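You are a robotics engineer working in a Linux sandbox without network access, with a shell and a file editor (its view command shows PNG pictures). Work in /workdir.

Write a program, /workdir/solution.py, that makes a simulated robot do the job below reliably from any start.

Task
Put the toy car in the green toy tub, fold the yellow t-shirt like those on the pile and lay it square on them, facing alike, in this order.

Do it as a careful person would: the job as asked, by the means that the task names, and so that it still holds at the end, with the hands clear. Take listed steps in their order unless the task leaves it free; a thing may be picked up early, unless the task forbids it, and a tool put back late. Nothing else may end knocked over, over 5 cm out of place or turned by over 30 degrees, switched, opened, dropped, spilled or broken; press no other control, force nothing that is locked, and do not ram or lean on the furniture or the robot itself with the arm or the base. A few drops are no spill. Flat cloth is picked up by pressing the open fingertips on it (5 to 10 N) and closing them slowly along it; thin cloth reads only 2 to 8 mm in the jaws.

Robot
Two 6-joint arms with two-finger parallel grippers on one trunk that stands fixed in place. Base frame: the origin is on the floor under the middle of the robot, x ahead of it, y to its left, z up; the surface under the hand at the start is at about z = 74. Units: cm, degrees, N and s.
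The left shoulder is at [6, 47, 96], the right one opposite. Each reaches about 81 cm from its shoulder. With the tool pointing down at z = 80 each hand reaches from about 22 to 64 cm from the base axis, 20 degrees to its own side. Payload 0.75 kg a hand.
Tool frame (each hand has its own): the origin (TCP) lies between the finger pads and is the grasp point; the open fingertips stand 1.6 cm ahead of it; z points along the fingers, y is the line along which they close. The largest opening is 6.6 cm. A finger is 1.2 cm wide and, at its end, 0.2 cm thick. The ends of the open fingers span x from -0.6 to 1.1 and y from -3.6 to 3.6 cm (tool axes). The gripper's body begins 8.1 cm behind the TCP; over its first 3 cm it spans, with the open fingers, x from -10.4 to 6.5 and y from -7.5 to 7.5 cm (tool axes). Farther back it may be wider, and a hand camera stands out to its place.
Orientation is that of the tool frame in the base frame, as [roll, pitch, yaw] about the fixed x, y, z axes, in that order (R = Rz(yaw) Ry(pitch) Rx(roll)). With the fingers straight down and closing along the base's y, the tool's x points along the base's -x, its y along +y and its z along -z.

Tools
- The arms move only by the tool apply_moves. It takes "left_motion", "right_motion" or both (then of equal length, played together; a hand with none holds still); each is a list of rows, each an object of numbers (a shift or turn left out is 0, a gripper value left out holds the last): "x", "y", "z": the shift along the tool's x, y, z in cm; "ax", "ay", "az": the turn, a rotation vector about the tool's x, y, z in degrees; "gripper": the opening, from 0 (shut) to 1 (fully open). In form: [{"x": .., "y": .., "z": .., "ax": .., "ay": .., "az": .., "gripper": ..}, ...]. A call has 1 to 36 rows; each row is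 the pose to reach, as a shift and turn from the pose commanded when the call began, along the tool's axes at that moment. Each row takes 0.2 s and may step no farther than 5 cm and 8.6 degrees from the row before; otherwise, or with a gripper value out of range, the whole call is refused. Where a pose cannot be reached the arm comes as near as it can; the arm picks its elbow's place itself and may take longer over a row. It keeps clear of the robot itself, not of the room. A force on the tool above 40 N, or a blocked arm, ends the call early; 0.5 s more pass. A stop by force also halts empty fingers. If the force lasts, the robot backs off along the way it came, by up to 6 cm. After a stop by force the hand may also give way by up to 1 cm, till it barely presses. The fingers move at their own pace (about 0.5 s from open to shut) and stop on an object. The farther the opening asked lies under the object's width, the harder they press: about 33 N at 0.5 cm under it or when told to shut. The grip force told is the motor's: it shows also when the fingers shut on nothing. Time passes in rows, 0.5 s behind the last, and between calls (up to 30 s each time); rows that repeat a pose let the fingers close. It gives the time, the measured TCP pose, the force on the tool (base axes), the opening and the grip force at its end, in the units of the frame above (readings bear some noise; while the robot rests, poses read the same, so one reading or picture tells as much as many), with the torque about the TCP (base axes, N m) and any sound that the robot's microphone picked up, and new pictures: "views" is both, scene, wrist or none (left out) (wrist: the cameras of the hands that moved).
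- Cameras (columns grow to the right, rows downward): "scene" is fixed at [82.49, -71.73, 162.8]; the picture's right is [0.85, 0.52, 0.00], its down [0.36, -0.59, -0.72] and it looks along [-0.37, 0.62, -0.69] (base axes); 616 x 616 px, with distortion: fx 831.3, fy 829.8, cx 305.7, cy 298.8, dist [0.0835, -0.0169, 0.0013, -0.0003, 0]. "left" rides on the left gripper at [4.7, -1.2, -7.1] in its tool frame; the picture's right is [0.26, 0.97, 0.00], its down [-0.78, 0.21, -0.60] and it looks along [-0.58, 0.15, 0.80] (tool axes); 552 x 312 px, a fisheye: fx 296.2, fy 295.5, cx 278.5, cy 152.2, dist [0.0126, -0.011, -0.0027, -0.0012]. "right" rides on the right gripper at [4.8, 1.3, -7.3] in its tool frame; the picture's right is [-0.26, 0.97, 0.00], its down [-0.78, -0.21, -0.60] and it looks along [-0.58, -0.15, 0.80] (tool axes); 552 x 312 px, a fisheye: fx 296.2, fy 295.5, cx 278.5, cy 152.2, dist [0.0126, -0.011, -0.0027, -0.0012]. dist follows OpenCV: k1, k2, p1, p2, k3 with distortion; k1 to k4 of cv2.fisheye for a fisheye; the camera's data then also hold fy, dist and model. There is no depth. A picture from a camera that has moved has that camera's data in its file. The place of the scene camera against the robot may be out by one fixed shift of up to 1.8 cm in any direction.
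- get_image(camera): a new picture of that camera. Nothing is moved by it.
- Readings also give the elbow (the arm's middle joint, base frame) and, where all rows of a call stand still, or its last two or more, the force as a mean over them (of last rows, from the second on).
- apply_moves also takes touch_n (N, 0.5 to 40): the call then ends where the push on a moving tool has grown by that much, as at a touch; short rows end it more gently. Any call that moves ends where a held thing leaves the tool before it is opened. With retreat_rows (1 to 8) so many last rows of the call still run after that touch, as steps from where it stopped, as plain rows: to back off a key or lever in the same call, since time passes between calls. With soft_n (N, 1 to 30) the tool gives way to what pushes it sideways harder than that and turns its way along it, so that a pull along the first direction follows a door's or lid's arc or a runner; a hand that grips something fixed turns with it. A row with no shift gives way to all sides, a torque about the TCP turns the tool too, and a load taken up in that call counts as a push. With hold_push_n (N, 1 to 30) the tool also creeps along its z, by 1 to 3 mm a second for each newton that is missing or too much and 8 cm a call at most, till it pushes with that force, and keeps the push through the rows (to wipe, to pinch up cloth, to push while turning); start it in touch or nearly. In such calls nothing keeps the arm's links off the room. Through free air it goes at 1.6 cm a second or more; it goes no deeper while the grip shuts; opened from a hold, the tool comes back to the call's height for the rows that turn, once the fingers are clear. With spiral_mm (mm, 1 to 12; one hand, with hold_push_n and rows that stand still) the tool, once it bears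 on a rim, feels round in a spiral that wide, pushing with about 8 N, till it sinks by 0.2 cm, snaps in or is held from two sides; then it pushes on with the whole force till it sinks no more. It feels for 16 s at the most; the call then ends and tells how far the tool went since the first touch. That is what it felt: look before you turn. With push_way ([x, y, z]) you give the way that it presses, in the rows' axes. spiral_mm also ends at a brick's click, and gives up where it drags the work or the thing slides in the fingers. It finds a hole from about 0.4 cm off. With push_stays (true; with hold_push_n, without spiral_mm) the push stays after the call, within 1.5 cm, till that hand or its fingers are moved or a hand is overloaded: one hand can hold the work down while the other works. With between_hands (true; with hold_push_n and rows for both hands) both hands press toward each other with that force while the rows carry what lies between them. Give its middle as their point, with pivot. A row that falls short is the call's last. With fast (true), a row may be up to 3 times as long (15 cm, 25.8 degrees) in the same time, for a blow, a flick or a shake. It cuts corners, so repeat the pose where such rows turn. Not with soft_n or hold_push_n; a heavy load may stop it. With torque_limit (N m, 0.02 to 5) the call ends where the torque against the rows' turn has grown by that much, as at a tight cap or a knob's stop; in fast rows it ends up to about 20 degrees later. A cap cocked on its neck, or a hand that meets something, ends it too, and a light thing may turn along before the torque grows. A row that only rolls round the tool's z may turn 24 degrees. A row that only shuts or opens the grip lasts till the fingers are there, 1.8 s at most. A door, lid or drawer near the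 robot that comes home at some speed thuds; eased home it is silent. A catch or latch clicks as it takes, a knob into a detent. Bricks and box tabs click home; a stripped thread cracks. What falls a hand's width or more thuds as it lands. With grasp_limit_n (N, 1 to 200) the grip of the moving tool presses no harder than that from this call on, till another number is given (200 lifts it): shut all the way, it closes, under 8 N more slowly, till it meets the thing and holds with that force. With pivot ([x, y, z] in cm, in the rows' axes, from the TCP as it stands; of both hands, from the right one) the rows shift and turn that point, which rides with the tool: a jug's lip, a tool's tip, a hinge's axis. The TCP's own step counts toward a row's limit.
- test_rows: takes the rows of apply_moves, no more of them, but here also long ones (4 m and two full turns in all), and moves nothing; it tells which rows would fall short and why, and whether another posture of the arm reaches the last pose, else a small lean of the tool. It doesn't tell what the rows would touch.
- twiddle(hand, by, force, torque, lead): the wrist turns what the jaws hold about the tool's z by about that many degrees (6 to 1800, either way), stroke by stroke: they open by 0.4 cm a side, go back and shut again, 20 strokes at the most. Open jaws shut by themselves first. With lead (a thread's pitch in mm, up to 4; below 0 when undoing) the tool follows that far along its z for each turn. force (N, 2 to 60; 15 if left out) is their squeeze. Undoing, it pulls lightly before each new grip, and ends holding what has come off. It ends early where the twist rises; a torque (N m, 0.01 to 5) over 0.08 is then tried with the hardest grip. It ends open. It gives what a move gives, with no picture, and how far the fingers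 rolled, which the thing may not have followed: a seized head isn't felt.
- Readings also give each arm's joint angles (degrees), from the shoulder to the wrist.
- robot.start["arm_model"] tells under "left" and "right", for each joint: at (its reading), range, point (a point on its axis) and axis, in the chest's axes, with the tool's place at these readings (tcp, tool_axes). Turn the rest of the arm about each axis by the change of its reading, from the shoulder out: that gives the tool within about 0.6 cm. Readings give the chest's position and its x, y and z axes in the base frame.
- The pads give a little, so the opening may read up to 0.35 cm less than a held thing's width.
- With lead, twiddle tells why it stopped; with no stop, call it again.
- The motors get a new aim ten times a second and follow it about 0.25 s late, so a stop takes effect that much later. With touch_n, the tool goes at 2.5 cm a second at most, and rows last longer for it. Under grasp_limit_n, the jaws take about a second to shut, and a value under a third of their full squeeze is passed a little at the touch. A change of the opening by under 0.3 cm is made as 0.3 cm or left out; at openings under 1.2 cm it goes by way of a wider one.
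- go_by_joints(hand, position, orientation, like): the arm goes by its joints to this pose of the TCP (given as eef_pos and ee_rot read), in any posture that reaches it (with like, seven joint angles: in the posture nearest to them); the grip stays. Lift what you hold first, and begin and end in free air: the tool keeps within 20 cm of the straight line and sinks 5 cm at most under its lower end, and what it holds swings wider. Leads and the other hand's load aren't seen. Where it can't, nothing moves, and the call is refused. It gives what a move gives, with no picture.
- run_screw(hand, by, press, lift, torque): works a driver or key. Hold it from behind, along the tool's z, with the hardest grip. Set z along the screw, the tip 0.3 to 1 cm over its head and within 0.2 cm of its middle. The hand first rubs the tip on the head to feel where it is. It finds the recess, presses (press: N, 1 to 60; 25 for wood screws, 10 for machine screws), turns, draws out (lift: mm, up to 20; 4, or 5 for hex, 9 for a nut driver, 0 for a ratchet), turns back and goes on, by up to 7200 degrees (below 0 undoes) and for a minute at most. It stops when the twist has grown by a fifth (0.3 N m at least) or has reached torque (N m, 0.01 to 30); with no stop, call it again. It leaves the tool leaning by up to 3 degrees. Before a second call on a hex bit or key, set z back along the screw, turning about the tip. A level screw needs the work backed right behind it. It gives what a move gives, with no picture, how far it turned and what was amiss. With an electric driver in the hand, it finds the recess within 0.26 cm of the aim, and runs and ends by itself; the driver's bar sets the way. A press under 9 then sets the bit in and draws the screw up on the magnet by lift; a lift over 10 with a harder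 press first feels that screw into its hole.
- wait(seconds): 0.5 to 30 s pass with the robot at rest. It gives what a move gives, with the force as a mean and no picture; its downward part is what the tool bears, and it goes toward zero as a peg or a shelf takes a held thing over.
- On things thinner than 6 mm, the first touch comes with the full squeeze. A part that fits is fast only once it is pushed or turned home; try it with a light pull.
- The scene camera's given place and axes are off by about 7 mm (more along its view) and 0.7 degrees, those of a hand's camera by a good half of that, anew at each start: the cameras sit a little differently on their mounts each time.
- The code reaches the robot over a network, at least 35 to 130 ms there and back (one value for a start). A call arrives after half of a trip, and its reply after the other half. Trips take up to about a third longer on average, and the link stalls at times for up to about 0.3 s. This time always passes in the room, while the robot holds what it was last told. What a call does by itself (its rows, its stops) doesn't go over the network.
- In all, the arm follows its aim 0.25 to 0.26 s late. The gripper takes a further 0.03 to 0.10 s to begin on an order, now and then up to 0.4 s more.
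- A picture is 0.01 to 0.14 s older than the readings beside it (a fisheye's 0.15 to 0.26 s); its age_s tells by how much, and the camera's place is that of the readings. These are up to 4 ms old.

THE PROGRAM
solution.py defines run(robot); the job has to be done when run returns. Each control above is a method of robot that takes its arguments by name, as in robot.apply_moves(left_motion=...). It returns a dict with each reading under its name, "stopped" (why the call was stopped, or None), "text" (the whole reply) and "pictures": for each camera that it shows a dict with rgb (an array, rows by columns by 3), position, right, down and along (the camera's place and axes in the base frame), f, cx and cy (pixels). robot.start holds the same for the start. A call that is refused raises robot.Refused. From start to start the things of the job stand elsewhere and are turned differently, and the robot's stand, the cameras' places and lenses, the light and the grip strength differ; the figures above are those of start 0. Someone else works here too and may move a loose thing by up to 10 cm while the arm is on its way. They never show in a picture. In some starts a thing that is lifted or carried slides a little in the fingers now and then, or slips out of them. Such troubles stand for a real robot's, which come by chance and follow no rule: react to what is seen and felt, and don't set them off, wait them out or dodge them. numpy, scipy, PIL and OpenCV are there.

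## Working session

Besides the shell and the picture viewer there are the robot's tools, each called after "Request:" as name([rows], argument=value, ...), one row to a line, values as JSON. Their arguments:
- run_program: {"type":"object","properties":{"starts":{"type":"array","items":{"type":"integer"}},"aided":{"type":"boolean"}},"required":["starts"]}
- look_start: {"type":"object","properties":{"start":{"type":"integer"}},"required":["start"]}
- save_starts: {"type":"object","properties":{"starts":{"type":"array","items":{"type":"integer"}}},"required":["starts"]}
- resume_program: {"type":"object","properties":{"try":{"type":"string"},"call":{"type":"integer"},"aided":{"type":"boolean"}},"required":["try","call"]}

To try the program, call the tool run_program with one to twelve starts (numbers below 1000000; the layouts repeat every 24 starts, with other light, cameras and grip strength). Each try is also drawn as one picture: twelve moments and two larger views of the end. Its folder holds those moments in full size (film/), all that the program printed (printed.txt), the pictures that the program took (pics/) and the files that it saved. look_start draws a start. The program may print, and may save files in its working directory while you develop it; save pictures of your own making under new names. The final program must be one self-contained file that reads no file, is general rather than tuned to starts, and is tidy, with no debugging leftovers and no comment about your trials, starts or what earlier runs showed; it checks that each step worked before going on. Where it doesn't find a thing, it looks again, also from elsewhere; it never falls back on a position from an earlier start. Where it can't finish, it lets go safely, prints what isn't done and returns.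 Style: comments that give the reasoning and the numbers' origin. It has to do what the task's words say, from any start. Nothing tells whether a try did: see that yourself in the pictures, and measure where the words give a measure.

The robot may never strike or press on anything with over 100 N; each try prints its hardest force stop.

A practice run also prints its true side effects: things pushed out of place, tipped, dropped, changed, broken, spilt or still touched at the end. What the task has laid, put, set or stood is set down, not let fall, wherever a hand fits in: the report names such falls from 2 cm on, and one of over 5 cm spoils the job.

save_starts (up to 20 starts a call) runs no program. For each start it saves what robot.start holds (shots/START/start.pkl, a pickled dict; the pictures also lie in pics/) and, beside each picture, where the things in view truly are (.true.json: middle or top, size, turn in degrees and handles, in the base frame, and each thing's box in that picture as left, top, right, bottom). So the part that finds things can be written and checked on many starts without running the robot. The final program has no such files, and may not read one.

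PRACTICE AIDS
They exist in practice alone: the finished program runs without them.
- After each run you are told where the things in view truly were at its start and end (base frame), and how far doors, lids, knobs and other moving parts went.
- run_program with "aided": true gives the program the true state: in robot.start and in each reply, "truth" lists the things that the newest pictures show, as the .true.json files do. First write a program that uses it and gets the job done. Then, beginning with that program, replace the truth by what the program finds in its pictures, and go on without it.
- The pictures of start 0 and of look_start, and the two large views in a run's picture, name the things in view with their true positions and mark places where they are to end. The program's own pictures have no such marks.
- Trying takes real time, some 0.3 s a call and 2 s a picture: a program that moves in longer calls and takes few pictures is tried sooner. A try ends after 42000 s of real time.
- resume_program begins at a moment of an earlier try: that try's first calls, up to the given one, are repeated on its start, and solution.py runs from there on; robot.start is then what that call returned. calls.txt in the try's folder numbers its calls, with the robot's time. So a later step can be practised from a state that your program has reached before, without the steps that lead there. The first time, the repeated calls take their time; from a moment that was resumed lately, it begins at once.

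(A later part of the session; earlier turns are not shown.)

```bash
cd /workdir && wc -l dev/src/*.py && cat dev/src/a_geometry.py dev/src/b_arm.py
```

```text
  127 dev/src/a_geometry.py
  239 dev/src/b_arm.py
  186 dev/src/c_vision.py
  148 dev/src/d_car.py
  286 dev/src/e_shirt.py
   34 dev/src/f_run.py
   34 dev/src/z_dev.py
 1054 total
"""Put the toy car in the tub, fold the yellow t-shirt and lay it on the pile.

The left hand moves the car. The right hand does all the cloth work, since it alone
reaches both the shirt and the pile. The shirt lies face down, so its sides and then
its hem are folded onto its back, and the packet is turned over on its way to the pile.
Lengths are in cm and angles in degrees.
"""
import cv2
import numpy as np
from scipy.optimize import least_squares
from scipy.spatial.transform import Rotation
from scipy.stats import theilslopes

UP = np.array([0.0, 0.0, 1.0])
TABLE = 74.0        # height of the work top, from the robot's description
TIP = 1.6           # the fingertips stand this far ahead of the TCP
JAWS = 6.6          # the largest opening


class Unfinished(Exception):
    """A step could not be done; the message tells why."""


# ---------------------------------------------------------------- geometry

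def unit(vector):
    vector = np.asarray(vector, float)
    return vector / np.linalg.norm(vector)


def wrap(angle, period=360.0):
    return (angle + period / 2) % period - period / 2


def heading(yaw):
    return np.array([np.cos(np.radians(yaw)), np.sin(np.radians(yaw)), 0.0])


def azimuth(vector):
    return np.degrees(np.arctan2(vector[1], vector[0]))


def turned(rotvec):
    return Rotation.from_rotvec(rotvec).as_matrix()


def spin(axis, angle):
    return turned(unit(axis) * np.radians(angle))


def tool(yaw, lean=0.0, roll=0.0):
    """Tool axes with the fingers down and the jaws closing across the azimuth `yaw`.

    `lean` points the fingers toward that azimuth, `roll` toward its left.
    """
    return spin(UP, yaw) @ spin([1, 0, 0], roll) @ spin([0, -1, 0], lean) @ np.diag([-1.0, 1.0, -1.0])


class Frame:
    """A flat frame on the table: `a` runs along the azimuth `yaw`, `b` to its left."""

    def __init__(self, origin, yaw):
        self.origin = np.array(origin[:2], float)
        self.yaw = wrap(yaw)
        self.ahead, self.left = heading(yaw), heading(yaw + 90)
        self.axes = np.array([self.ahead[:2], self.left[:2]])

    def at(self, a, b, z=TABLE):
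        return np.append(self.origin + np.array([a, b]) @ self.axes, z)

    def local(self, points):
        return (np.asarray(points)[..., :2] - self.origin) @ self.axes.T

    def moved(self, a, b, turn=0.0):
        return Frame(self.at(a, b), self.yaw + turn)


def mirrored(half):
    """The closed outline, counter-clockwise, whose left half (b >= 0) is given from near to far."""
    half = np.array(half, float)
    return np.vstack([half * [1, -1], half[::-1]])


def segments(chain):
    """Starts, spans and outward normals of the pieces of a counter-clockwise chain of points."""
    starts, spans = chain[:-1], np.diff(chain, axis=0)
    real = np.linalg.norm(spans, axis=1) > 1e-6
    starts, spans = starts[real], spans[real]
    return starts, spans, spans[:, ::-1] * [1, -1] / np.linalg.norm(spans, axis=1)[:, None]


def nearest_pieces(chain, points, normals):
    """For each edge point: distance to the nearest piece that faces its way, that piece's
    normal, and the offset along this normal."""
    starts, spans, outward = segments(chain)
    offsets = points[:, None] - starts
    share = np.clip((offsets * spans).sum(2) / (spans ** 2).sum(1), 0, 1)
    distance = np.linalg.norm(offsets - share[..., None] * spans, axis=2)
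    distance[normals @ outward.T < 0.7] += 100.0        # over 45 degrees apart: another edge
    rows, piece = np.arange(len(points)), distance.argmin(1)
    return distance[rows, piece], outward[piece], (offsets[rows, piece] * outward[piece]).sum(1)


def register(chain, edge, frame, gate=5.0):
    """Shift and turn `frame` until `chain` lies on the seen edge.

    Returns the frame and the share of the chain's length that has seen edge on it.
    """
    points, normals = edge
    if len(points) < 10:
        return frame, 0.0
    middle = chain.mean(0)
    for reach in np.geomspace(gate, 0.8, 12):           # narrow the gate as the fit settles
        local = frame.local(points)
        distance, outward, offset = nearest_pieces(chain, local, normals @ frame.axes.T)
        weight = (distance < reach) / (1 + (2 * offset / reach) ** 2)
        lever = local - middle
        slopes = np.c_[outward, lever[:, 0] * outward[:, 1] - lever[:, 1] * outward[:, 0]]
        damping = np.diag([2.0, 2.0, 100.0])            # what no edge shows stays as it was
        a, b, turn = np.linalg.solve(slopes.T * weight @ slopes + damping, slopes.T @ (weight * offset))
        frame = frame.moved(*(middle + [a, b]), np.degrees(turn)).moved(*-middle)
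    starts, spans, _ = segments(chain)
    marks = np.vstack([start + span * np.arange(0, 1, 0.5 / np.linalg.norm(span))[:, None]
                       for start, span in zip(starts, spans)])
    gaps = np.linalg.norm(marks[:, None] - frame.local(points), axis=2).min(1)
    return frame, float((gaps < 0.8).mean())


# ---------------------------------------------------------------- arms

class Arm:
    """One arm. Poses are (fingertip point, tool axes) as they truly are in the room.

    The readings come from the motors and are some degrees off. `fault` holds the offsets of
    the six joints, the hand camera's shift and turn on its mount, and a shift of the whole
    arm; `calibrate` finds them, and every pose is converted with them.
    """

    # How large these faults are expected to be. The wrist's are the "2 to 6 degrees" of the
    # robot's description; the others keep the fingertips within its "some millimetres".
    spread = np.array([0.7, 0.7, 1.0, 2.5, 3.0, 3.0] + [0.3] * 3 + [0.4] * 3 + [0.35, 0.35, 0.7])

    def __init__(self, robot, side):
        self.robot, self.side, self.reply = robot, side, robot.start
        model = robot.start["arm_model"][side]
        joints = np.array(model["point"], float)
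        self.shoulder = joints[1] + robot.start["chest position"]
        self.upper = np.linalg.norm(joints[3] - joints[1])
        self.fore = np.linalg.norm(joints[5] - joints[3])
        self.hand = np.linalg.norm(model["tcp"] - joints[5]) + TIP
        self.fault = np.zeros(15)
        self.aim = self.reading()       # rows count from the commanded pose, so keep track of it
        self.grip = 1.0
        tip, axes = self.aim
        self.lens = axes.T @ (robot.start["pictures"][side]["position"] - tip)
        # The joints' offsets leave the fingertips about right in the middle of the work space.
        middle = np.array([45.0, self.shoulder[1] / 2, 85.0])
        _, hinges, pivots = self.posture(middle, tool(0))
        self.neutral = np.cross(hinges, middle - pivots).T

    # -- kinematics

    def posture(self, tip, axes):
        """(span to the wrist, forearm roll, wrist pitch, hand roll), joint axes, points on them."""
        wrist = tip - self.hand * axes[:, 2]
        out = wrist - self.shoulder
        span = np.linalg.norm(out)
        level = unit(out * [1, 1, 0])
        across = np.cross(UP, level)
        cosine = (self.upper ** 2 + span ** 2 - self.fore ** 2) / (2 * self.upper * span)
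        rise = np.arcsin(out[2] / span) + np.arccos(np.clip(cosine, -1, 1))
        elbow = self.shoulder + self.upper * (np.cos(rise) * level + np.sin(rise) * UP)
        fore, fingers = unit(wrist - elbow), axes[:, 2]
        hinge = unit(np.cross(fore, fingers) + 1e-9 * across)
        angles = np.degrees([np.arctan2(np.cross(across, hinge) @ fore, across @ hinge),
                             np.arccos(np.clip(fore @ fingers, -1, 1)),
                             np.arctan2(np.cross(hinge, axes[:, 1]) @ fingers, hinge @ axes[:, 1])])
        return ((span, *angles), np.array([UP, across, across, fore, hinge, fingers]),
                np.array([self.shoulder, self.shoulder, elbow, wrist, wrist, wrist]))

    def gain(self, pose, camera=None):
        """The matrix from `fault` to the shift and turn of the fingertips, or of the camera."""
        _, hinges, pivots = self.posture(*pose)
        point = pose[0] if camera is None else camera
        gain = np.zeros((6, 15))
        gain[:3, :6] = np.radians(np.cross(hinges, point - pivots).T - self.neutral)
        gain[3:, :6] = np.radians(hinges.T)
        gain[:3, 12:] = np.eye(3)
        if camera is not None:
            gain[:3, 6:9], gain[3:, 9:12] = pose[1], np.radians(pose[1])
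        return gain

    def convert(self, pose, sign):
        """From a pose as read to the true one (sign 1), or back (sign -1)."""
        error = sign * self.gain(pose) @ self.fault
        return pose[0] + error[:3], turned(error[3:]) @ pose[1]

    def reaches(self, tip, axes, span=58.0):
        """Whether the pose is well inside the joints' ranges. The arm is 60.6 long to the
        wrist; near that stretch it sags, and its reckoned force nears the 40 N stop."""
        (length, fore_roll, pitch, hand_roll), _, _ = self.posture(*self.convert((tip, axes), -1))
        return 14 < length < span and 12 < pitch < 118 and abs(fore_roll) < 140 and abs(hand_roll) < 165

    def tilted(self, tip, axes, span=58.0):
        """The least lean from or toward the shoulder that brings the pose in reach, and that pose."""
        across = heading(azimuth(tip - self.shoulder) - 90)
        for lean in sorted(range(-44, 90, 2), key=abs):
            if self.reaches(tip, spin(across, lean) @ axes, span):
                return abs(lean), (tip, spin(across, lean) @ axes)
        return np.inf, None

    def stance(self, tip, yaw, roll=0.0):
        """The pose at `tip`, leaning no more than the reach asks."""
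        pose = self.tilted(tip, tool(yaw, 0, roll))[1]
        if pose is None:
            raise Unfinished("the %s hand doesn't reach %s" % (self.side, np.round(tip)))
        return pose

    def level_stance(self, tip, yaw):
        """As `stance`, with both fingertips at one height; if need be the jaws give up some of
        their yaw for it. Beyond 45 degrees of lean the gripper's body would near the table."""
        radial = wrap(azimuth(tip - self.shoulder) - yaw, 180)
        for share in np.linspace(0, 1, 5):
            for lean in sorted(range(-44, 45, 2), key=abs):
                axes = tool(yaw + share * radial, lean)
                if self.reaches(tip, axes, 58 + share):
                    return tip, axes
        raise Unfinished("the %s hand doesn't reach %s" % (self.side, np.round(tip)))

    # -- readings

    def reading(self):
        axes = Rotation.from_euler("xyz", self.reply[self.side + "_ee_rot"], degrees=True).as_matrix()
        return np.array(self.reply[self.side + "_eef_pos"], float) + TIP * axes[:, 2], axes

    def pose(self):
        return self.convert(self.reading(), 1)

    def goal(self):
        return self.convert(self.aim, 1)

    def opening(self):
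        return self.reply[self.side + "_opening"]

    def squeeze(self):
        return self.reply[self.side + "_grasp_force"]

    # -- moves

    def send(self, poses, **options):
        """One call through poses given as read. Returns whether it ran to its end."""
        tip, axes = self.aim
        rows = []
        for point, turn in poses:
            shift = axes.T @ (point - tip) - TIP * (axes.T @ turn[:, 2] - UP)
            rotvec = np.degrees(Rotation.from_matrix(axes.T @ turn).as_rotvec())
            values = [*shift, *rotvec, self.grip]
            rows.append(dict(zip(("x", "y", "z", "ax", "ay", "az", "gripper"), map(float, values))))
        self.reply = self.robot.apply_moves(**{self.side + "_motion": rows}, **options)
        dev_call(self, poses[-1], options)  #DEV
        self.aim = poses[-1]
        if self.reply["stopped"] or "out of reach" in self.reply["text"]:
            self.aim = self.reading()
            return False
        if "hold_push_n" in options:    # the aim has crept to about 0.8 under the hand
            self.aim = np.append(self.aim[0][:2], self.reading()[0][2] - 0.8), self.aim[1]
        return True

    def move(self, *poses, opening=None, step=4.0, turn=7.0, rest=0, **options):
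        """Go through the poses on straight lines, by `step` cm and `turn` degrees a row at most."""
        if opening is not None:
            self.grip = min(1.0, opening / JAWS)
        rows, (tip, axes) = [], self.aim
        for pose in poses:
            to_tip, to_axes = self.convert(pose, -1)
            rotvec = Rotation.from_matrix(axes.T @ to_axes).as_rotvec()
            count = int(np.ceil(max(np.linalg.norm(to_tip - tip) / step,
                                    np.degrees(np.linalg.norm(rotvec)) / turn, 1e-6)))
            rows += [(tip + (to_tip - tip) * k, axes @ turned(rotvec * k))
                     for k in np.arange(1, count + 1) / count]
            tip, axes = to_tip, to_axes
        rows += [(tip, axes)] * rest
        return all(self.send(rows[i:i + 36], **options) for i in range(0, len(rows), 36))

    def stay(self, rows, opening=None, **options):
        return self.move(opening=opening, rest=rows, **options)

    def pushing(self, force):
        """The options for a push straight down."""
        return dict(hold_push_n=force, push_way=[float(v) for v in self.aim[1].T @ -UP])

    def shortfall(self, tip):
        """What friction and sag have left between the fingertips and `tip`."""
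        return tip - self.pose()[0]

    def travel(self, pose, opening=None):
        """Go to a pose through free air: first up, then over, then down."""
        start, end = self.goal(), pose[0]
        clear = TABLE + 10.0            # over the tub, the pile and the robot's own stand
        way = []
        if start[0][2] < clear - 1 and np.linalg.norm((end - start[0])[:2]) > 3:
            way.append(self.raised(start, clear))
        if end[2] < clear - 1 and np.linalg.norm((end - start[0])[:2]) > 3:
            way.append(self.raised(pose, clear))
        for _ in range(3):              # friction alone can set off a force stop
            if self.move(*way, pose, opening=opening, rest=1):
                return
            way = way[-1:] if end[2] < clear - 1 else []
        raise Unfinished("the %s arm is blocked: %s" % (self.side, self.reply["stopped"]))

    def raised(self, pose, height):
        """The pose lifted to `height`, and drawn toward the shoulder if that keeps it in reach."""
        tip = np.append(pose[0][:2], height)
        inward = unit((self.shoulder - tip) * [1, 1, 0])
        back = next((d for d in range(10) if self.reaches(tip + d * inward, pose[1], 58.5)), 0)
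        return tip + back * inward, pose[1]

    # -- looking

    def look(self, target, yaw, distance, slant=0.0):
        """A picture with `target` between the open fingertips, from about `distance` away and
        `slant` degrees off the vertical, or as near to that as the arm reaches."""
        sight = unit(-self.lens)
        offset = np.degrees(np.arctan2(-sight[0], sight[2]))
        wishes = sorted((nearer + 0.4 * abs(more) + 0.1 * abs(swing), nearer, more, swing)
                        for nearer in np.arange(0, distance / 3, 2)
                        for more in range(-20, 45, 4) for swing in (0, -25, 25))
        for _, nearer, more, swing in wishes:
            axes = tool(yaw + swing, slant + more - offset)
            tip = target - axes @ sight * (distance - nearer - np.linalg.norm(self.lens))
            if tip[0] > 22 and self.reaches(tip, axes, 57.0):   # the robot's stand ends at x = 15
                self.travel((tip, axes), opening=JAWS)
                # A push leaves the commanded height uncertain; here it is seen free of load.
                self.aim = self.aim[0] + 0.5 * UP * (self.reading()[0] - self.aim[0]), self.aim[1]
                return self.picture()
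        raise Unfinished("the %s hand can't look at %s" % (self.side, np.round(target)))

    def picture(self):
        reply = self.robot.get_image(camera=self.side)
        dev_picture(self, reply)  #DEV
        return self.view(reply)

    def view(self, reply):
        picture = reply["pictures"][self.side]
        return View(picture, self, self.gain(self.reading(), np.array(picture["position"])))

    def park(self):
        self.travel(self.stance(np.array([32.0, 0.8 * self.shoulder[1], TABLE + 24]), 0), opening=JAWS)


class SceneCamera:
    """The fixed camera; `fault` is its shift (up to 1.8 + 0.7 cm) and turn (0.7 degrees)."""

    spread = np.array([1.3] * 3 + [0.6] * 3)

    def __init__(self, robot):
        self.robot, self.fault = robot, np.zeros(6)

    def picture(self):
        reply = self.robot.get_image(camera="scene")
        dev_picture(None, reply)  #DEV
        return self.view(reply)

    def view(self, reply):
        return View(reply["pictures"]["scene"], self, np.diag([1.0] * 3 + [np.radians(1)] * 3))
```

```bash
cd /workdir && cat dev/src/c_vision.py dev/src/d_car.py
```

```text
# ---------------------------------------------------------------- seeing

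class View:
    """A picture with its camera, placed by what its owner's `fault` is at the time of use."""

    def __init__(self, picture, owner, gain):
        self.owner, self.gain = owner, gain
        self.rgb = picture["rgb"]  #DEV
        self.told = (np.array(picture["position"], float),
                     np.array([picture[name] for name in ("right", "down", "along")], float))
        self.focal = picture["f"]
        self.matrix = np.array([[picture["f"], 0, picture["cx"]], [0, picture["fy"], picture["cy"]], [0, 0, 1.0]])
        self.dist = np.array(picture["dist"], float)
        self.fisheye = picture["model"] == "fisheye"
        self.sort_colours(picture["rgb"])

    def sort_colours(self, rgb):
        """Sort the pixels by colour ratios, which shadows leave alone. In logarithms,
        green / blue is about 0.4 on wood and 1.0 on the shirt, red / green 0.25 on both,
        0.9 on red paint, -0.4 on the tub and -0.25 on the blue shirt."""
        red, green, blue = (cv2.GaussianBlur(rgb.astype(np.float32), (0, 0), 0.8) + 3).transpose(2, 0, 1)
        redness, yellowness = np.log(red / green), np.log(green / blue)
        bright = np.maximum(np.maximum(red, green), blue)
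        warm = (redness > 0.03) & (redness < 0.5) & (bright > 50)
        values, limit = yellowness[warm & (yellowness > 0.2)], 0.68
        for _ in range(5):      # the colour cast differs, so put the limit midway between the two
            low, high = values[values < limit], values[values > limit]
            if min(len(low), len(high)) > 500:
                limit = np.clip((np.median(low) + np.median(high)) / 2, 0.56, 0.8)
        masks = {"yellow": warm & (yellowness > limit),
                 "red": (redness > 0.62) & (yellowness < 0.75) & (bright > 45),
                 "green": (redness < -0.1) & (yellowness > 0.55) & (bright > 35),
                 "blue": (redness < -0.03) & (yellowness < -0.1) & (bright > 45)}
        self.masks = {name: cv2.morphologyEx(mask.astype(np.uint8), cv2.MORPH_OPEN, np.ones((3, 3)))
                      for name, mask in masks.items()}
        # The robot is dark grey. Where it shows, the picture tells nothing about the table.
        grey = (bright < 0.55 * np.percentile(bright, 75)) & (np.abs(redness) + np.abs(yellowness) < 0.75)
        dark = (grey | (bright < 35)) & ~(masks["blue"] & (yellowness < -0.2))
        self.hidden = cv2.morphologyEx(dark.astype(np.uint8), cv2.MORPH_OPEN, np.ones((5, 5)))
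        self.hidden = cv2.dilate(self.hidden, np.ones((9, 9)))
        self.hidden[:3] = self.hidden[-3:] = self.hidden[:, :3] = self.hidden[:, -3:] = 1

    def camera(self):
        error = self.gain @ self.owner.fault
        return self.told[0] + error[:3], self.told[1] @ turned(error[3:]).T

    def rays(self, pixels):
        """Unit rays in the camera's axes."""
        pixels = np.asarray(pixels, float).reshape(-1, 1, 2)
        undistort = cv2.fisheye.undistortPoints if self.fisheye else cv2.undistortPoints
        rays = np.c_[undistort(pixels, self.matrix, self.dist)[:, 0], np.ones(len(pixels))]
        return rays / np.linalg.norm(rays, axis=1)[:, None]

    def ground(self, rays, height):
        """Where the rays meet the level plane at `height`, and how far off that is."""
        position, axes = self.camera()
        rays = rays @ axes
        ranges = (height - position[2]) / np.minimum(rays[:, 2], -0.05)
        return position[:2] + rays[:, :2] * ranges[:, None], ranges

    def pixels(self, points):
        """Where points of the room show in the picture; far outside it if they don't."""
        position, axes = self.camera()
        local = (points.reshape(-1, 3) - position) @ axes.T
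        outside = local[:, 2] < (0.4 if self.fisheye else 0.8) * np.linalg.norm(local, axis=1)
        local[outside] = UP
        project = cv2.fisheye.projectPoints if self.fisheye else cv2.projectPoints
        pixels = project(local[:, None], np.zeros(3), np.zeros(3), self.matrix, self.dist)[0][:, 0]
        pixels[outside] = -1000
        return pixels.reshape(*points.shape[:-1], 2).astype(np.float32)

    def border(self, colour):
        """Rays through the outer border of the colour's patches, and through pixels just outside it."""
        mask = self.masks[colour]
        contours = [c[:, 0] for c in cv2.findContours(mask, cv2.RETR_EXTERNAL, cv2.CHAIN_APPROX_NONE)[0]
                    if cv2.contourArea(c) > 200]
        inner, outer = [np.zeros((0, 2))], [np.zeros((0, 2))]
        for contour in contours:
            along = np.roll(contour, -3, 0) - np.roll(contour, 3, 0) + 1e-3
            along /= np.linalg.norm(along, axis=1)[:, None]
            seen = self.hidden[contour[:, 1], contour[:, 0]] == 0
            # The border runs half a pixel outside the patch's last pixels.
            pixels = (contour + 0.5 * along[:, ::-1] * [-1, 1])[seen]
            inner.append(pixels)
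            outer.append(pixels + along[seen])
        inner, outer = np.vstack(inner), np.vstack(outer)
        return (self.rays(inner), self.rays(outer)) if len(inner) else (np.zeros((0, 3)),) * 2

    def on_plane(self, border, height):
        """A border's points on the plane at `height`, their outward normals and their ranges."""
        points, ranges = self.ground(border[0], height)
        along = self.ground(border[1], height)[0] - points
        return points, along[:, ::-1] * [1, -1] / (np.linalg.norm(along, axis=1)[:, None] + 1e-9), ranges


def seen_edge(views, colour, height):
    """The colour's border in all the views, as points on a level plane and outward normals."""
    parts = [view.on_plane(view.border(colour), height) for view in views]
    return np.vstack([part[0] for part in parts]), np.vstack([part[1] for part in parts])


class Plan:
    """The views' votes on a level grid: above 0 where the colour shows, below 0 where another does."""

    def __init__(self, views, colour, height, frame, half_size, cell):
        self.frame, self.cell = frame, cell
        self.half = np.round(np.array(half_size) / cell).astype(int)
        a, b = np.meshgrid(*(np.arange(-n, n + 1) * cell for n in self.half))
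        points = np.dstack([frame.origin + np.dstack([a, b]) @ frame.axes, np.full(a.shape, height)])
        self.votes = np.zeros(a.shape, np.float32)
        for view in views:
            vote = np.where(view.masks[colour], 1, np.where(view.hidden, 0, -1)).astype(np.float32)
            self.votes += cv2.remap(vote, view.pixels(points), None, cv2.INTER_NEAREST)

    def place(self, column, row, turn):
        return self.frame.moved(*(np.array([column, row]) - self.half) * self.cell, turn)

    def patches(self, gap):
        """(frame at the middle, along the long side; length; width; area) of each patch, with
        gaps up to `gap` wide closed."""
        kernel = cv2.getStructuringElement(cv2.MORPH_ELLIPSE, (int(gap / self.cell) | 1,) * 2)
        mask = cv2.morphologyEx((self.votes > 0).astype(np.uint8), cv2.MORPH_CLOSE, kernel)
        found = []
        for contour in cv2.findContours(mask, cv2.RETR_EXTERNAL, cv2.CHAIN_APPROX_NONE)[0]:
            middle, (length, width), turn = cv2.minAreaRect(contour)
            if width > length:
                length, width, turn = width, length, turn + 90
            found.append((self.place(*middle, turn), (length + 1) * self.cell, (width + 1) * self.cell,
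                          cv2.contourArea(contour) * self.cell ** 2))
        return found

    def best_match(self, outline):
        """The frame in which the outline covers most of the colour and least of anything else."""
        middle = outline.mean(0)
        radius = int(np.linalg.norm(outline - middle, axis=1).max() / self.cell) + 2
        votes = np.where(self.votes > 0, 2.0, np.sign(self.votes)).astype(np.float32)
        best = -np.inf, None
        for turn in range(0, 360, 4):
            corners = (outline - middle) @ Frame([0, 0], turn).axes / self.cell + radius
            shape = cv2.fillPoly(np.zeros((2 * radius + 1,) * 2, np.float32), [np.round(corners).astype(np.int32)], 1)
            _, score, _, place = cv2.minMaxLoc(cv2.filter2D(votes, -1, shape, borderType=cv2.BORDER_CONSTANT))
            if score > best[0]:
                best = score, self.place(*place, turn).moved(*-middle)
        return best[1]


def whole_table(views, colour, height, cell):
    """A plan of all that either hand can reach."""
    return Plan(views, colour, height, Frame([48, 0], 0), (40, 100), cell)


def calibrate(views, outline, frame, height):
    """Find the faults of the views' owners, and the frame of a flat yellow thing of known outline.

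    Returns that frame and each view's remaining misfit in pixels.
    """
    owners = list(dict.fromkeys(view.owner for view in views))
    spread = np.concatenate([owner.spread for owner in owners])
    cuts = np.cumsum([len(owner.spread) for owner in owners])[:-1]
    borders = [(view, view.border("yellow")) for view in views]
    borders = [(view, [rays[::len(rays) // 70 + 1] for rays in border])
               for view, border in borders if len(border[0]) > 60]

    def misfits(guess):
        for owner, fault in zip(owners, np.split(guess[3:] * spread, cuts)):
            owner.fault = fault
        place, found = frame.moved(*guess[:3]), []
        for view, border in borders:
            points, normals, ranges = view.on_plane(border, height)
            distance, _, offset = nearest_pieces(outline, place.local(points), normals @ place.axes.T)
            found.append(np.sign(offset) * distance * view.focal / ranges)
        return found

    def residuals(guess, scale):
        pixels = np.concatenate(misfits(guess))
        softened = np.sign(pixels) * scale * np.sqrt(np.log1p((pixels / scale) ** 2))
        return np.append(softened / 3, guess[3:])   # neighbouring points share their error: 3 px each

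    if not borders:
        return frame, [np.inf]
    guess = np.zeros(3 + len(spread))
    for scale in (15, 5, 1.5):      # 4 degrees at the wrist are 20 px; strays are weighed down by steps
        guess = least_squares(residuals, guess, args=(scale,), max_nfev=12, ftol=1e-3).x
    return frame.moved(*guess[:3]), [float(np.median(np.abs(misfit))) for misfit in misfits(guess)]


# ---------------------------------------------------------------- the things

class Kind:
    """A thing that is found by its colour: the height at which its silhouette is widest, and
    the silhouette's size from above."""

    def __init__(self, name, colour, height, length, width):
        self.name, self.colour, self.height, self.length, self.width = name, colour, height, length, width

    def spot(self, views, arm, slack):
        """The frame of the patch in the arm's range whose size is right within `slack`, or None."""
        best = slack, None
        for frame, length, width, area in whole_table(views, self.colour, self.height, 0.2).patches(1.2):
            misfit = abs(length - self.length) + abs(width - self.width)
            if (misfit < best[0] and area > 0.4 * length * width
                    and np.linalg.norm(frame.origin - arm.shoulder[:2]) < 85):
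                best = misfit, frame
        return best[1]

    def locate(self, arm, views, distance):
        """Find the thing roughly in the views or by searching, then measure it from above."""
        size = self.length + self.width
        guess = self.spot(views, arm, 0.55 * size)      # a slanted or partial view distorts it
        for target in ([guess.origin] if guess else []) + search_places(arm):
            for _ in range(3):
                outward = azimuth(np.append(target, 0) - arm.shoulder)
                view = arm.look(np.append(target, self.height), outward, distance)
                frame = self.spot([view], arm, 0.7 * size)
                if frame is None:
                    break
                centred, target = np.linalg.norm(frame.origin - target) < 3, frame.origin
                if centred and self.spot([view], arm, 0.22 * size):
                    return frame, view
        raise Unfinished("the %s was not found" % self.name)


def search_places(arm):
    """Spots that together show all of the table that the arm reaches."""
    side = np.sign(arm.shoulder[1])
    return [np.array([x, side * y]) for y in (15, 35, 55, 75, -5) for x in (35, 55)]


# Sizes as measured on the things. Of the car only the red body counts, without the wheels.
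CAR = Kind("toy car", "red", TABLE + 2.7, 8.8, 2.9)
TUB = Kind("green tub", "green", TABLE + 4.3, 15.0, 10.0)
PILE = Kind("pile of shirts", "blue", TABLE + 3.7, 22.9, 18.9)


# ---------------------------------------------------------------- the car

class CarJob:
    """Puts the car in the tub."""

    HOLD = 1.3      # fingertips over the car's foot: the pads then lie on its sides, between the wheels
    FLOOR = 0.4     # thickness of the tub's floor

    def __init__(self, arm, scene):
        self.arm, self.scene = arm, scene

    def run(self):
        """Look, and act on what is seen, until the car is seen in the tub."""
        for _ in range(7):
            before = self.scene.picture()
            tub, view = TUB.locate(self.arm, [before], 30)
            dev_top('tub', view, tub, (-12, 12, -12, 12), TUB.height, .1); log('TUB', tub.origin, tub.yaw); dev_truth('green toy tub')  #DEV
            if self.holds_car(tub, view):
                return
            car, seen = CAR.locate(self.arm, [view, before], 22)
            dev_top('car', seen, car, (-12, 12, -12, 12), CAR.height, .1); log('CAR', car.origin, car.yaw); dev_truth('toy car')  #DEV
            pick, place = self.plan(car, tub)
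            if self.pick_up(car, pick):
                self.deliver(pick, place, before)
        raise Unfinished("the car could not be put in the tub")

    def holds_car(self, tub, view):
        """Whether the car lies in the tub: to lie on its floor, it can be off its middle by
        3 cm along it and 2.5 cm across."""
        car = CAR.spot([view], self.arm, 5.0)
        return car is not None and bool(np.all(np.abs(tub.local(car.origin)) < [3.2, 2.8]))

    def plan(self, car, tub):
        """Poses for taking the car and for setting it down along the tub.

        A lean along the car, kept in both, adds reach and leaves the car level. Any other tilt
        tips the car in the jaws, so it counts five times as much.
        """
        def best(tip, yaws, lean):
            options = [(self.arm.tilted(tip, tool(yaw, lean), 58.5), cost) for yaw, cost in yaws]
            return min(((5 * tilt + cost, pose) for (tilt, pose), cost in options), key=lambda o: o[0])

        car_yaws = [(car.yaw + flip, 0) for flip in (0, 180)]
        tub_yaws = [(tub.yaw + flip + skew, abs(skew)) for flip in (0, 180) for skew in (0, -12, 12)]
        plans = []
        for lean in range(-32, 33, 8):
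            pick = best(car.at(0, 0, TABLE + self.HOLD), car_yaws, lean)
            place = best(tub.at(0, 0, TABLE + self.HOLD + self.FLOOR), tub_yaws, lean)
            plans.append((pick[0] + place[0] + abs(lean), pick[1], place[1]))
        cost, pick, place = min(plans, key=lambda plan: plan[0])
        log('PLAN cost', cost)  #DEV
        if cost > 200:
            raise Unfinished("the car or the tub is out of the left hand's reach")
        return pick, place

    def hover(self, pose, height):
        """Stop over the pose; returns the pose, corrected for what the hand is off sideways."""
        above = self.arm.raised(pose, pose[0][2] + height)
        self.arm.travel(above)
        return pose[0] + self.arm.shortfall(above[0]) * [0.7, 0.7, 0], pose[1]

    def descend(self, pose):
        """Go down gently. Returns whether the hand got there without meeting anything."""
        self.arm.move(pose, step=0.5, touch_n=12)
        left = self.arm.pose()[0][2] - pose[0][2]
        if 0.3 < left < 1.5:        # friction holds the hand back on its way down
            self.arm.move((self.arm.goal()[0] - left * UP, pose[1]), step=0.3)
        return left < 1.5

    def withdraw(self):
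        self.arm.move(self.arm.raised(self.arm.goal(), TABLE + 11), step=2.5)

    def pick_up(self, car, pose):
        """Returns whether the car hangs in the jaws."""
        pose = self.hover(pose, 6.0)
        # Someone may have moved the car meanwhile: it has to show between the fingers.
        votes = Plan([self.arm.picture()], "red", CAR.height, car, (3.5, 1.0), 0.2).votes
        log('car share', float((votes > 0).mean()), float((votes < 0).mean()))  #DEV
        if (votes < 0).sum() > 0.6 * (votes > 0).sum():
            return False
        if self.descend(pose):
            self.arm.stay(4, opening=0, grasp_limit_n=30)
        self.withdraw()
        return self.arm.grip == 0 and self.arm.opening() > 1.5

    def deliver(self, pick, place, before):
        """Set the car down in the tub, or where it stood if the tub is no longer there."""
        pose = self.hover(place, 7.0)
        if self.arm.opening() < 1.5:        # it has slipped out; the next look finds it
            return
        was = cv2.dilate(before.masks["green"] | before.hidden, np.ones((9, 9)))
        now = self.scene.picture().masks["green"]
        log('tub share outside', float((now & ~was & 1).sum() / max(1, now.sum())))  #DEV
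        if (now > was).sum() > 0.05 * now.sum() or not self.descend(pose):
            self.withdraw()
            self.descend(self.hover(pick, 7.0))
        self.arm.stay(3, opening=self.arm.opening() + 1.4)      # no wider: the tub's walls are near
        self.withdraw()
```

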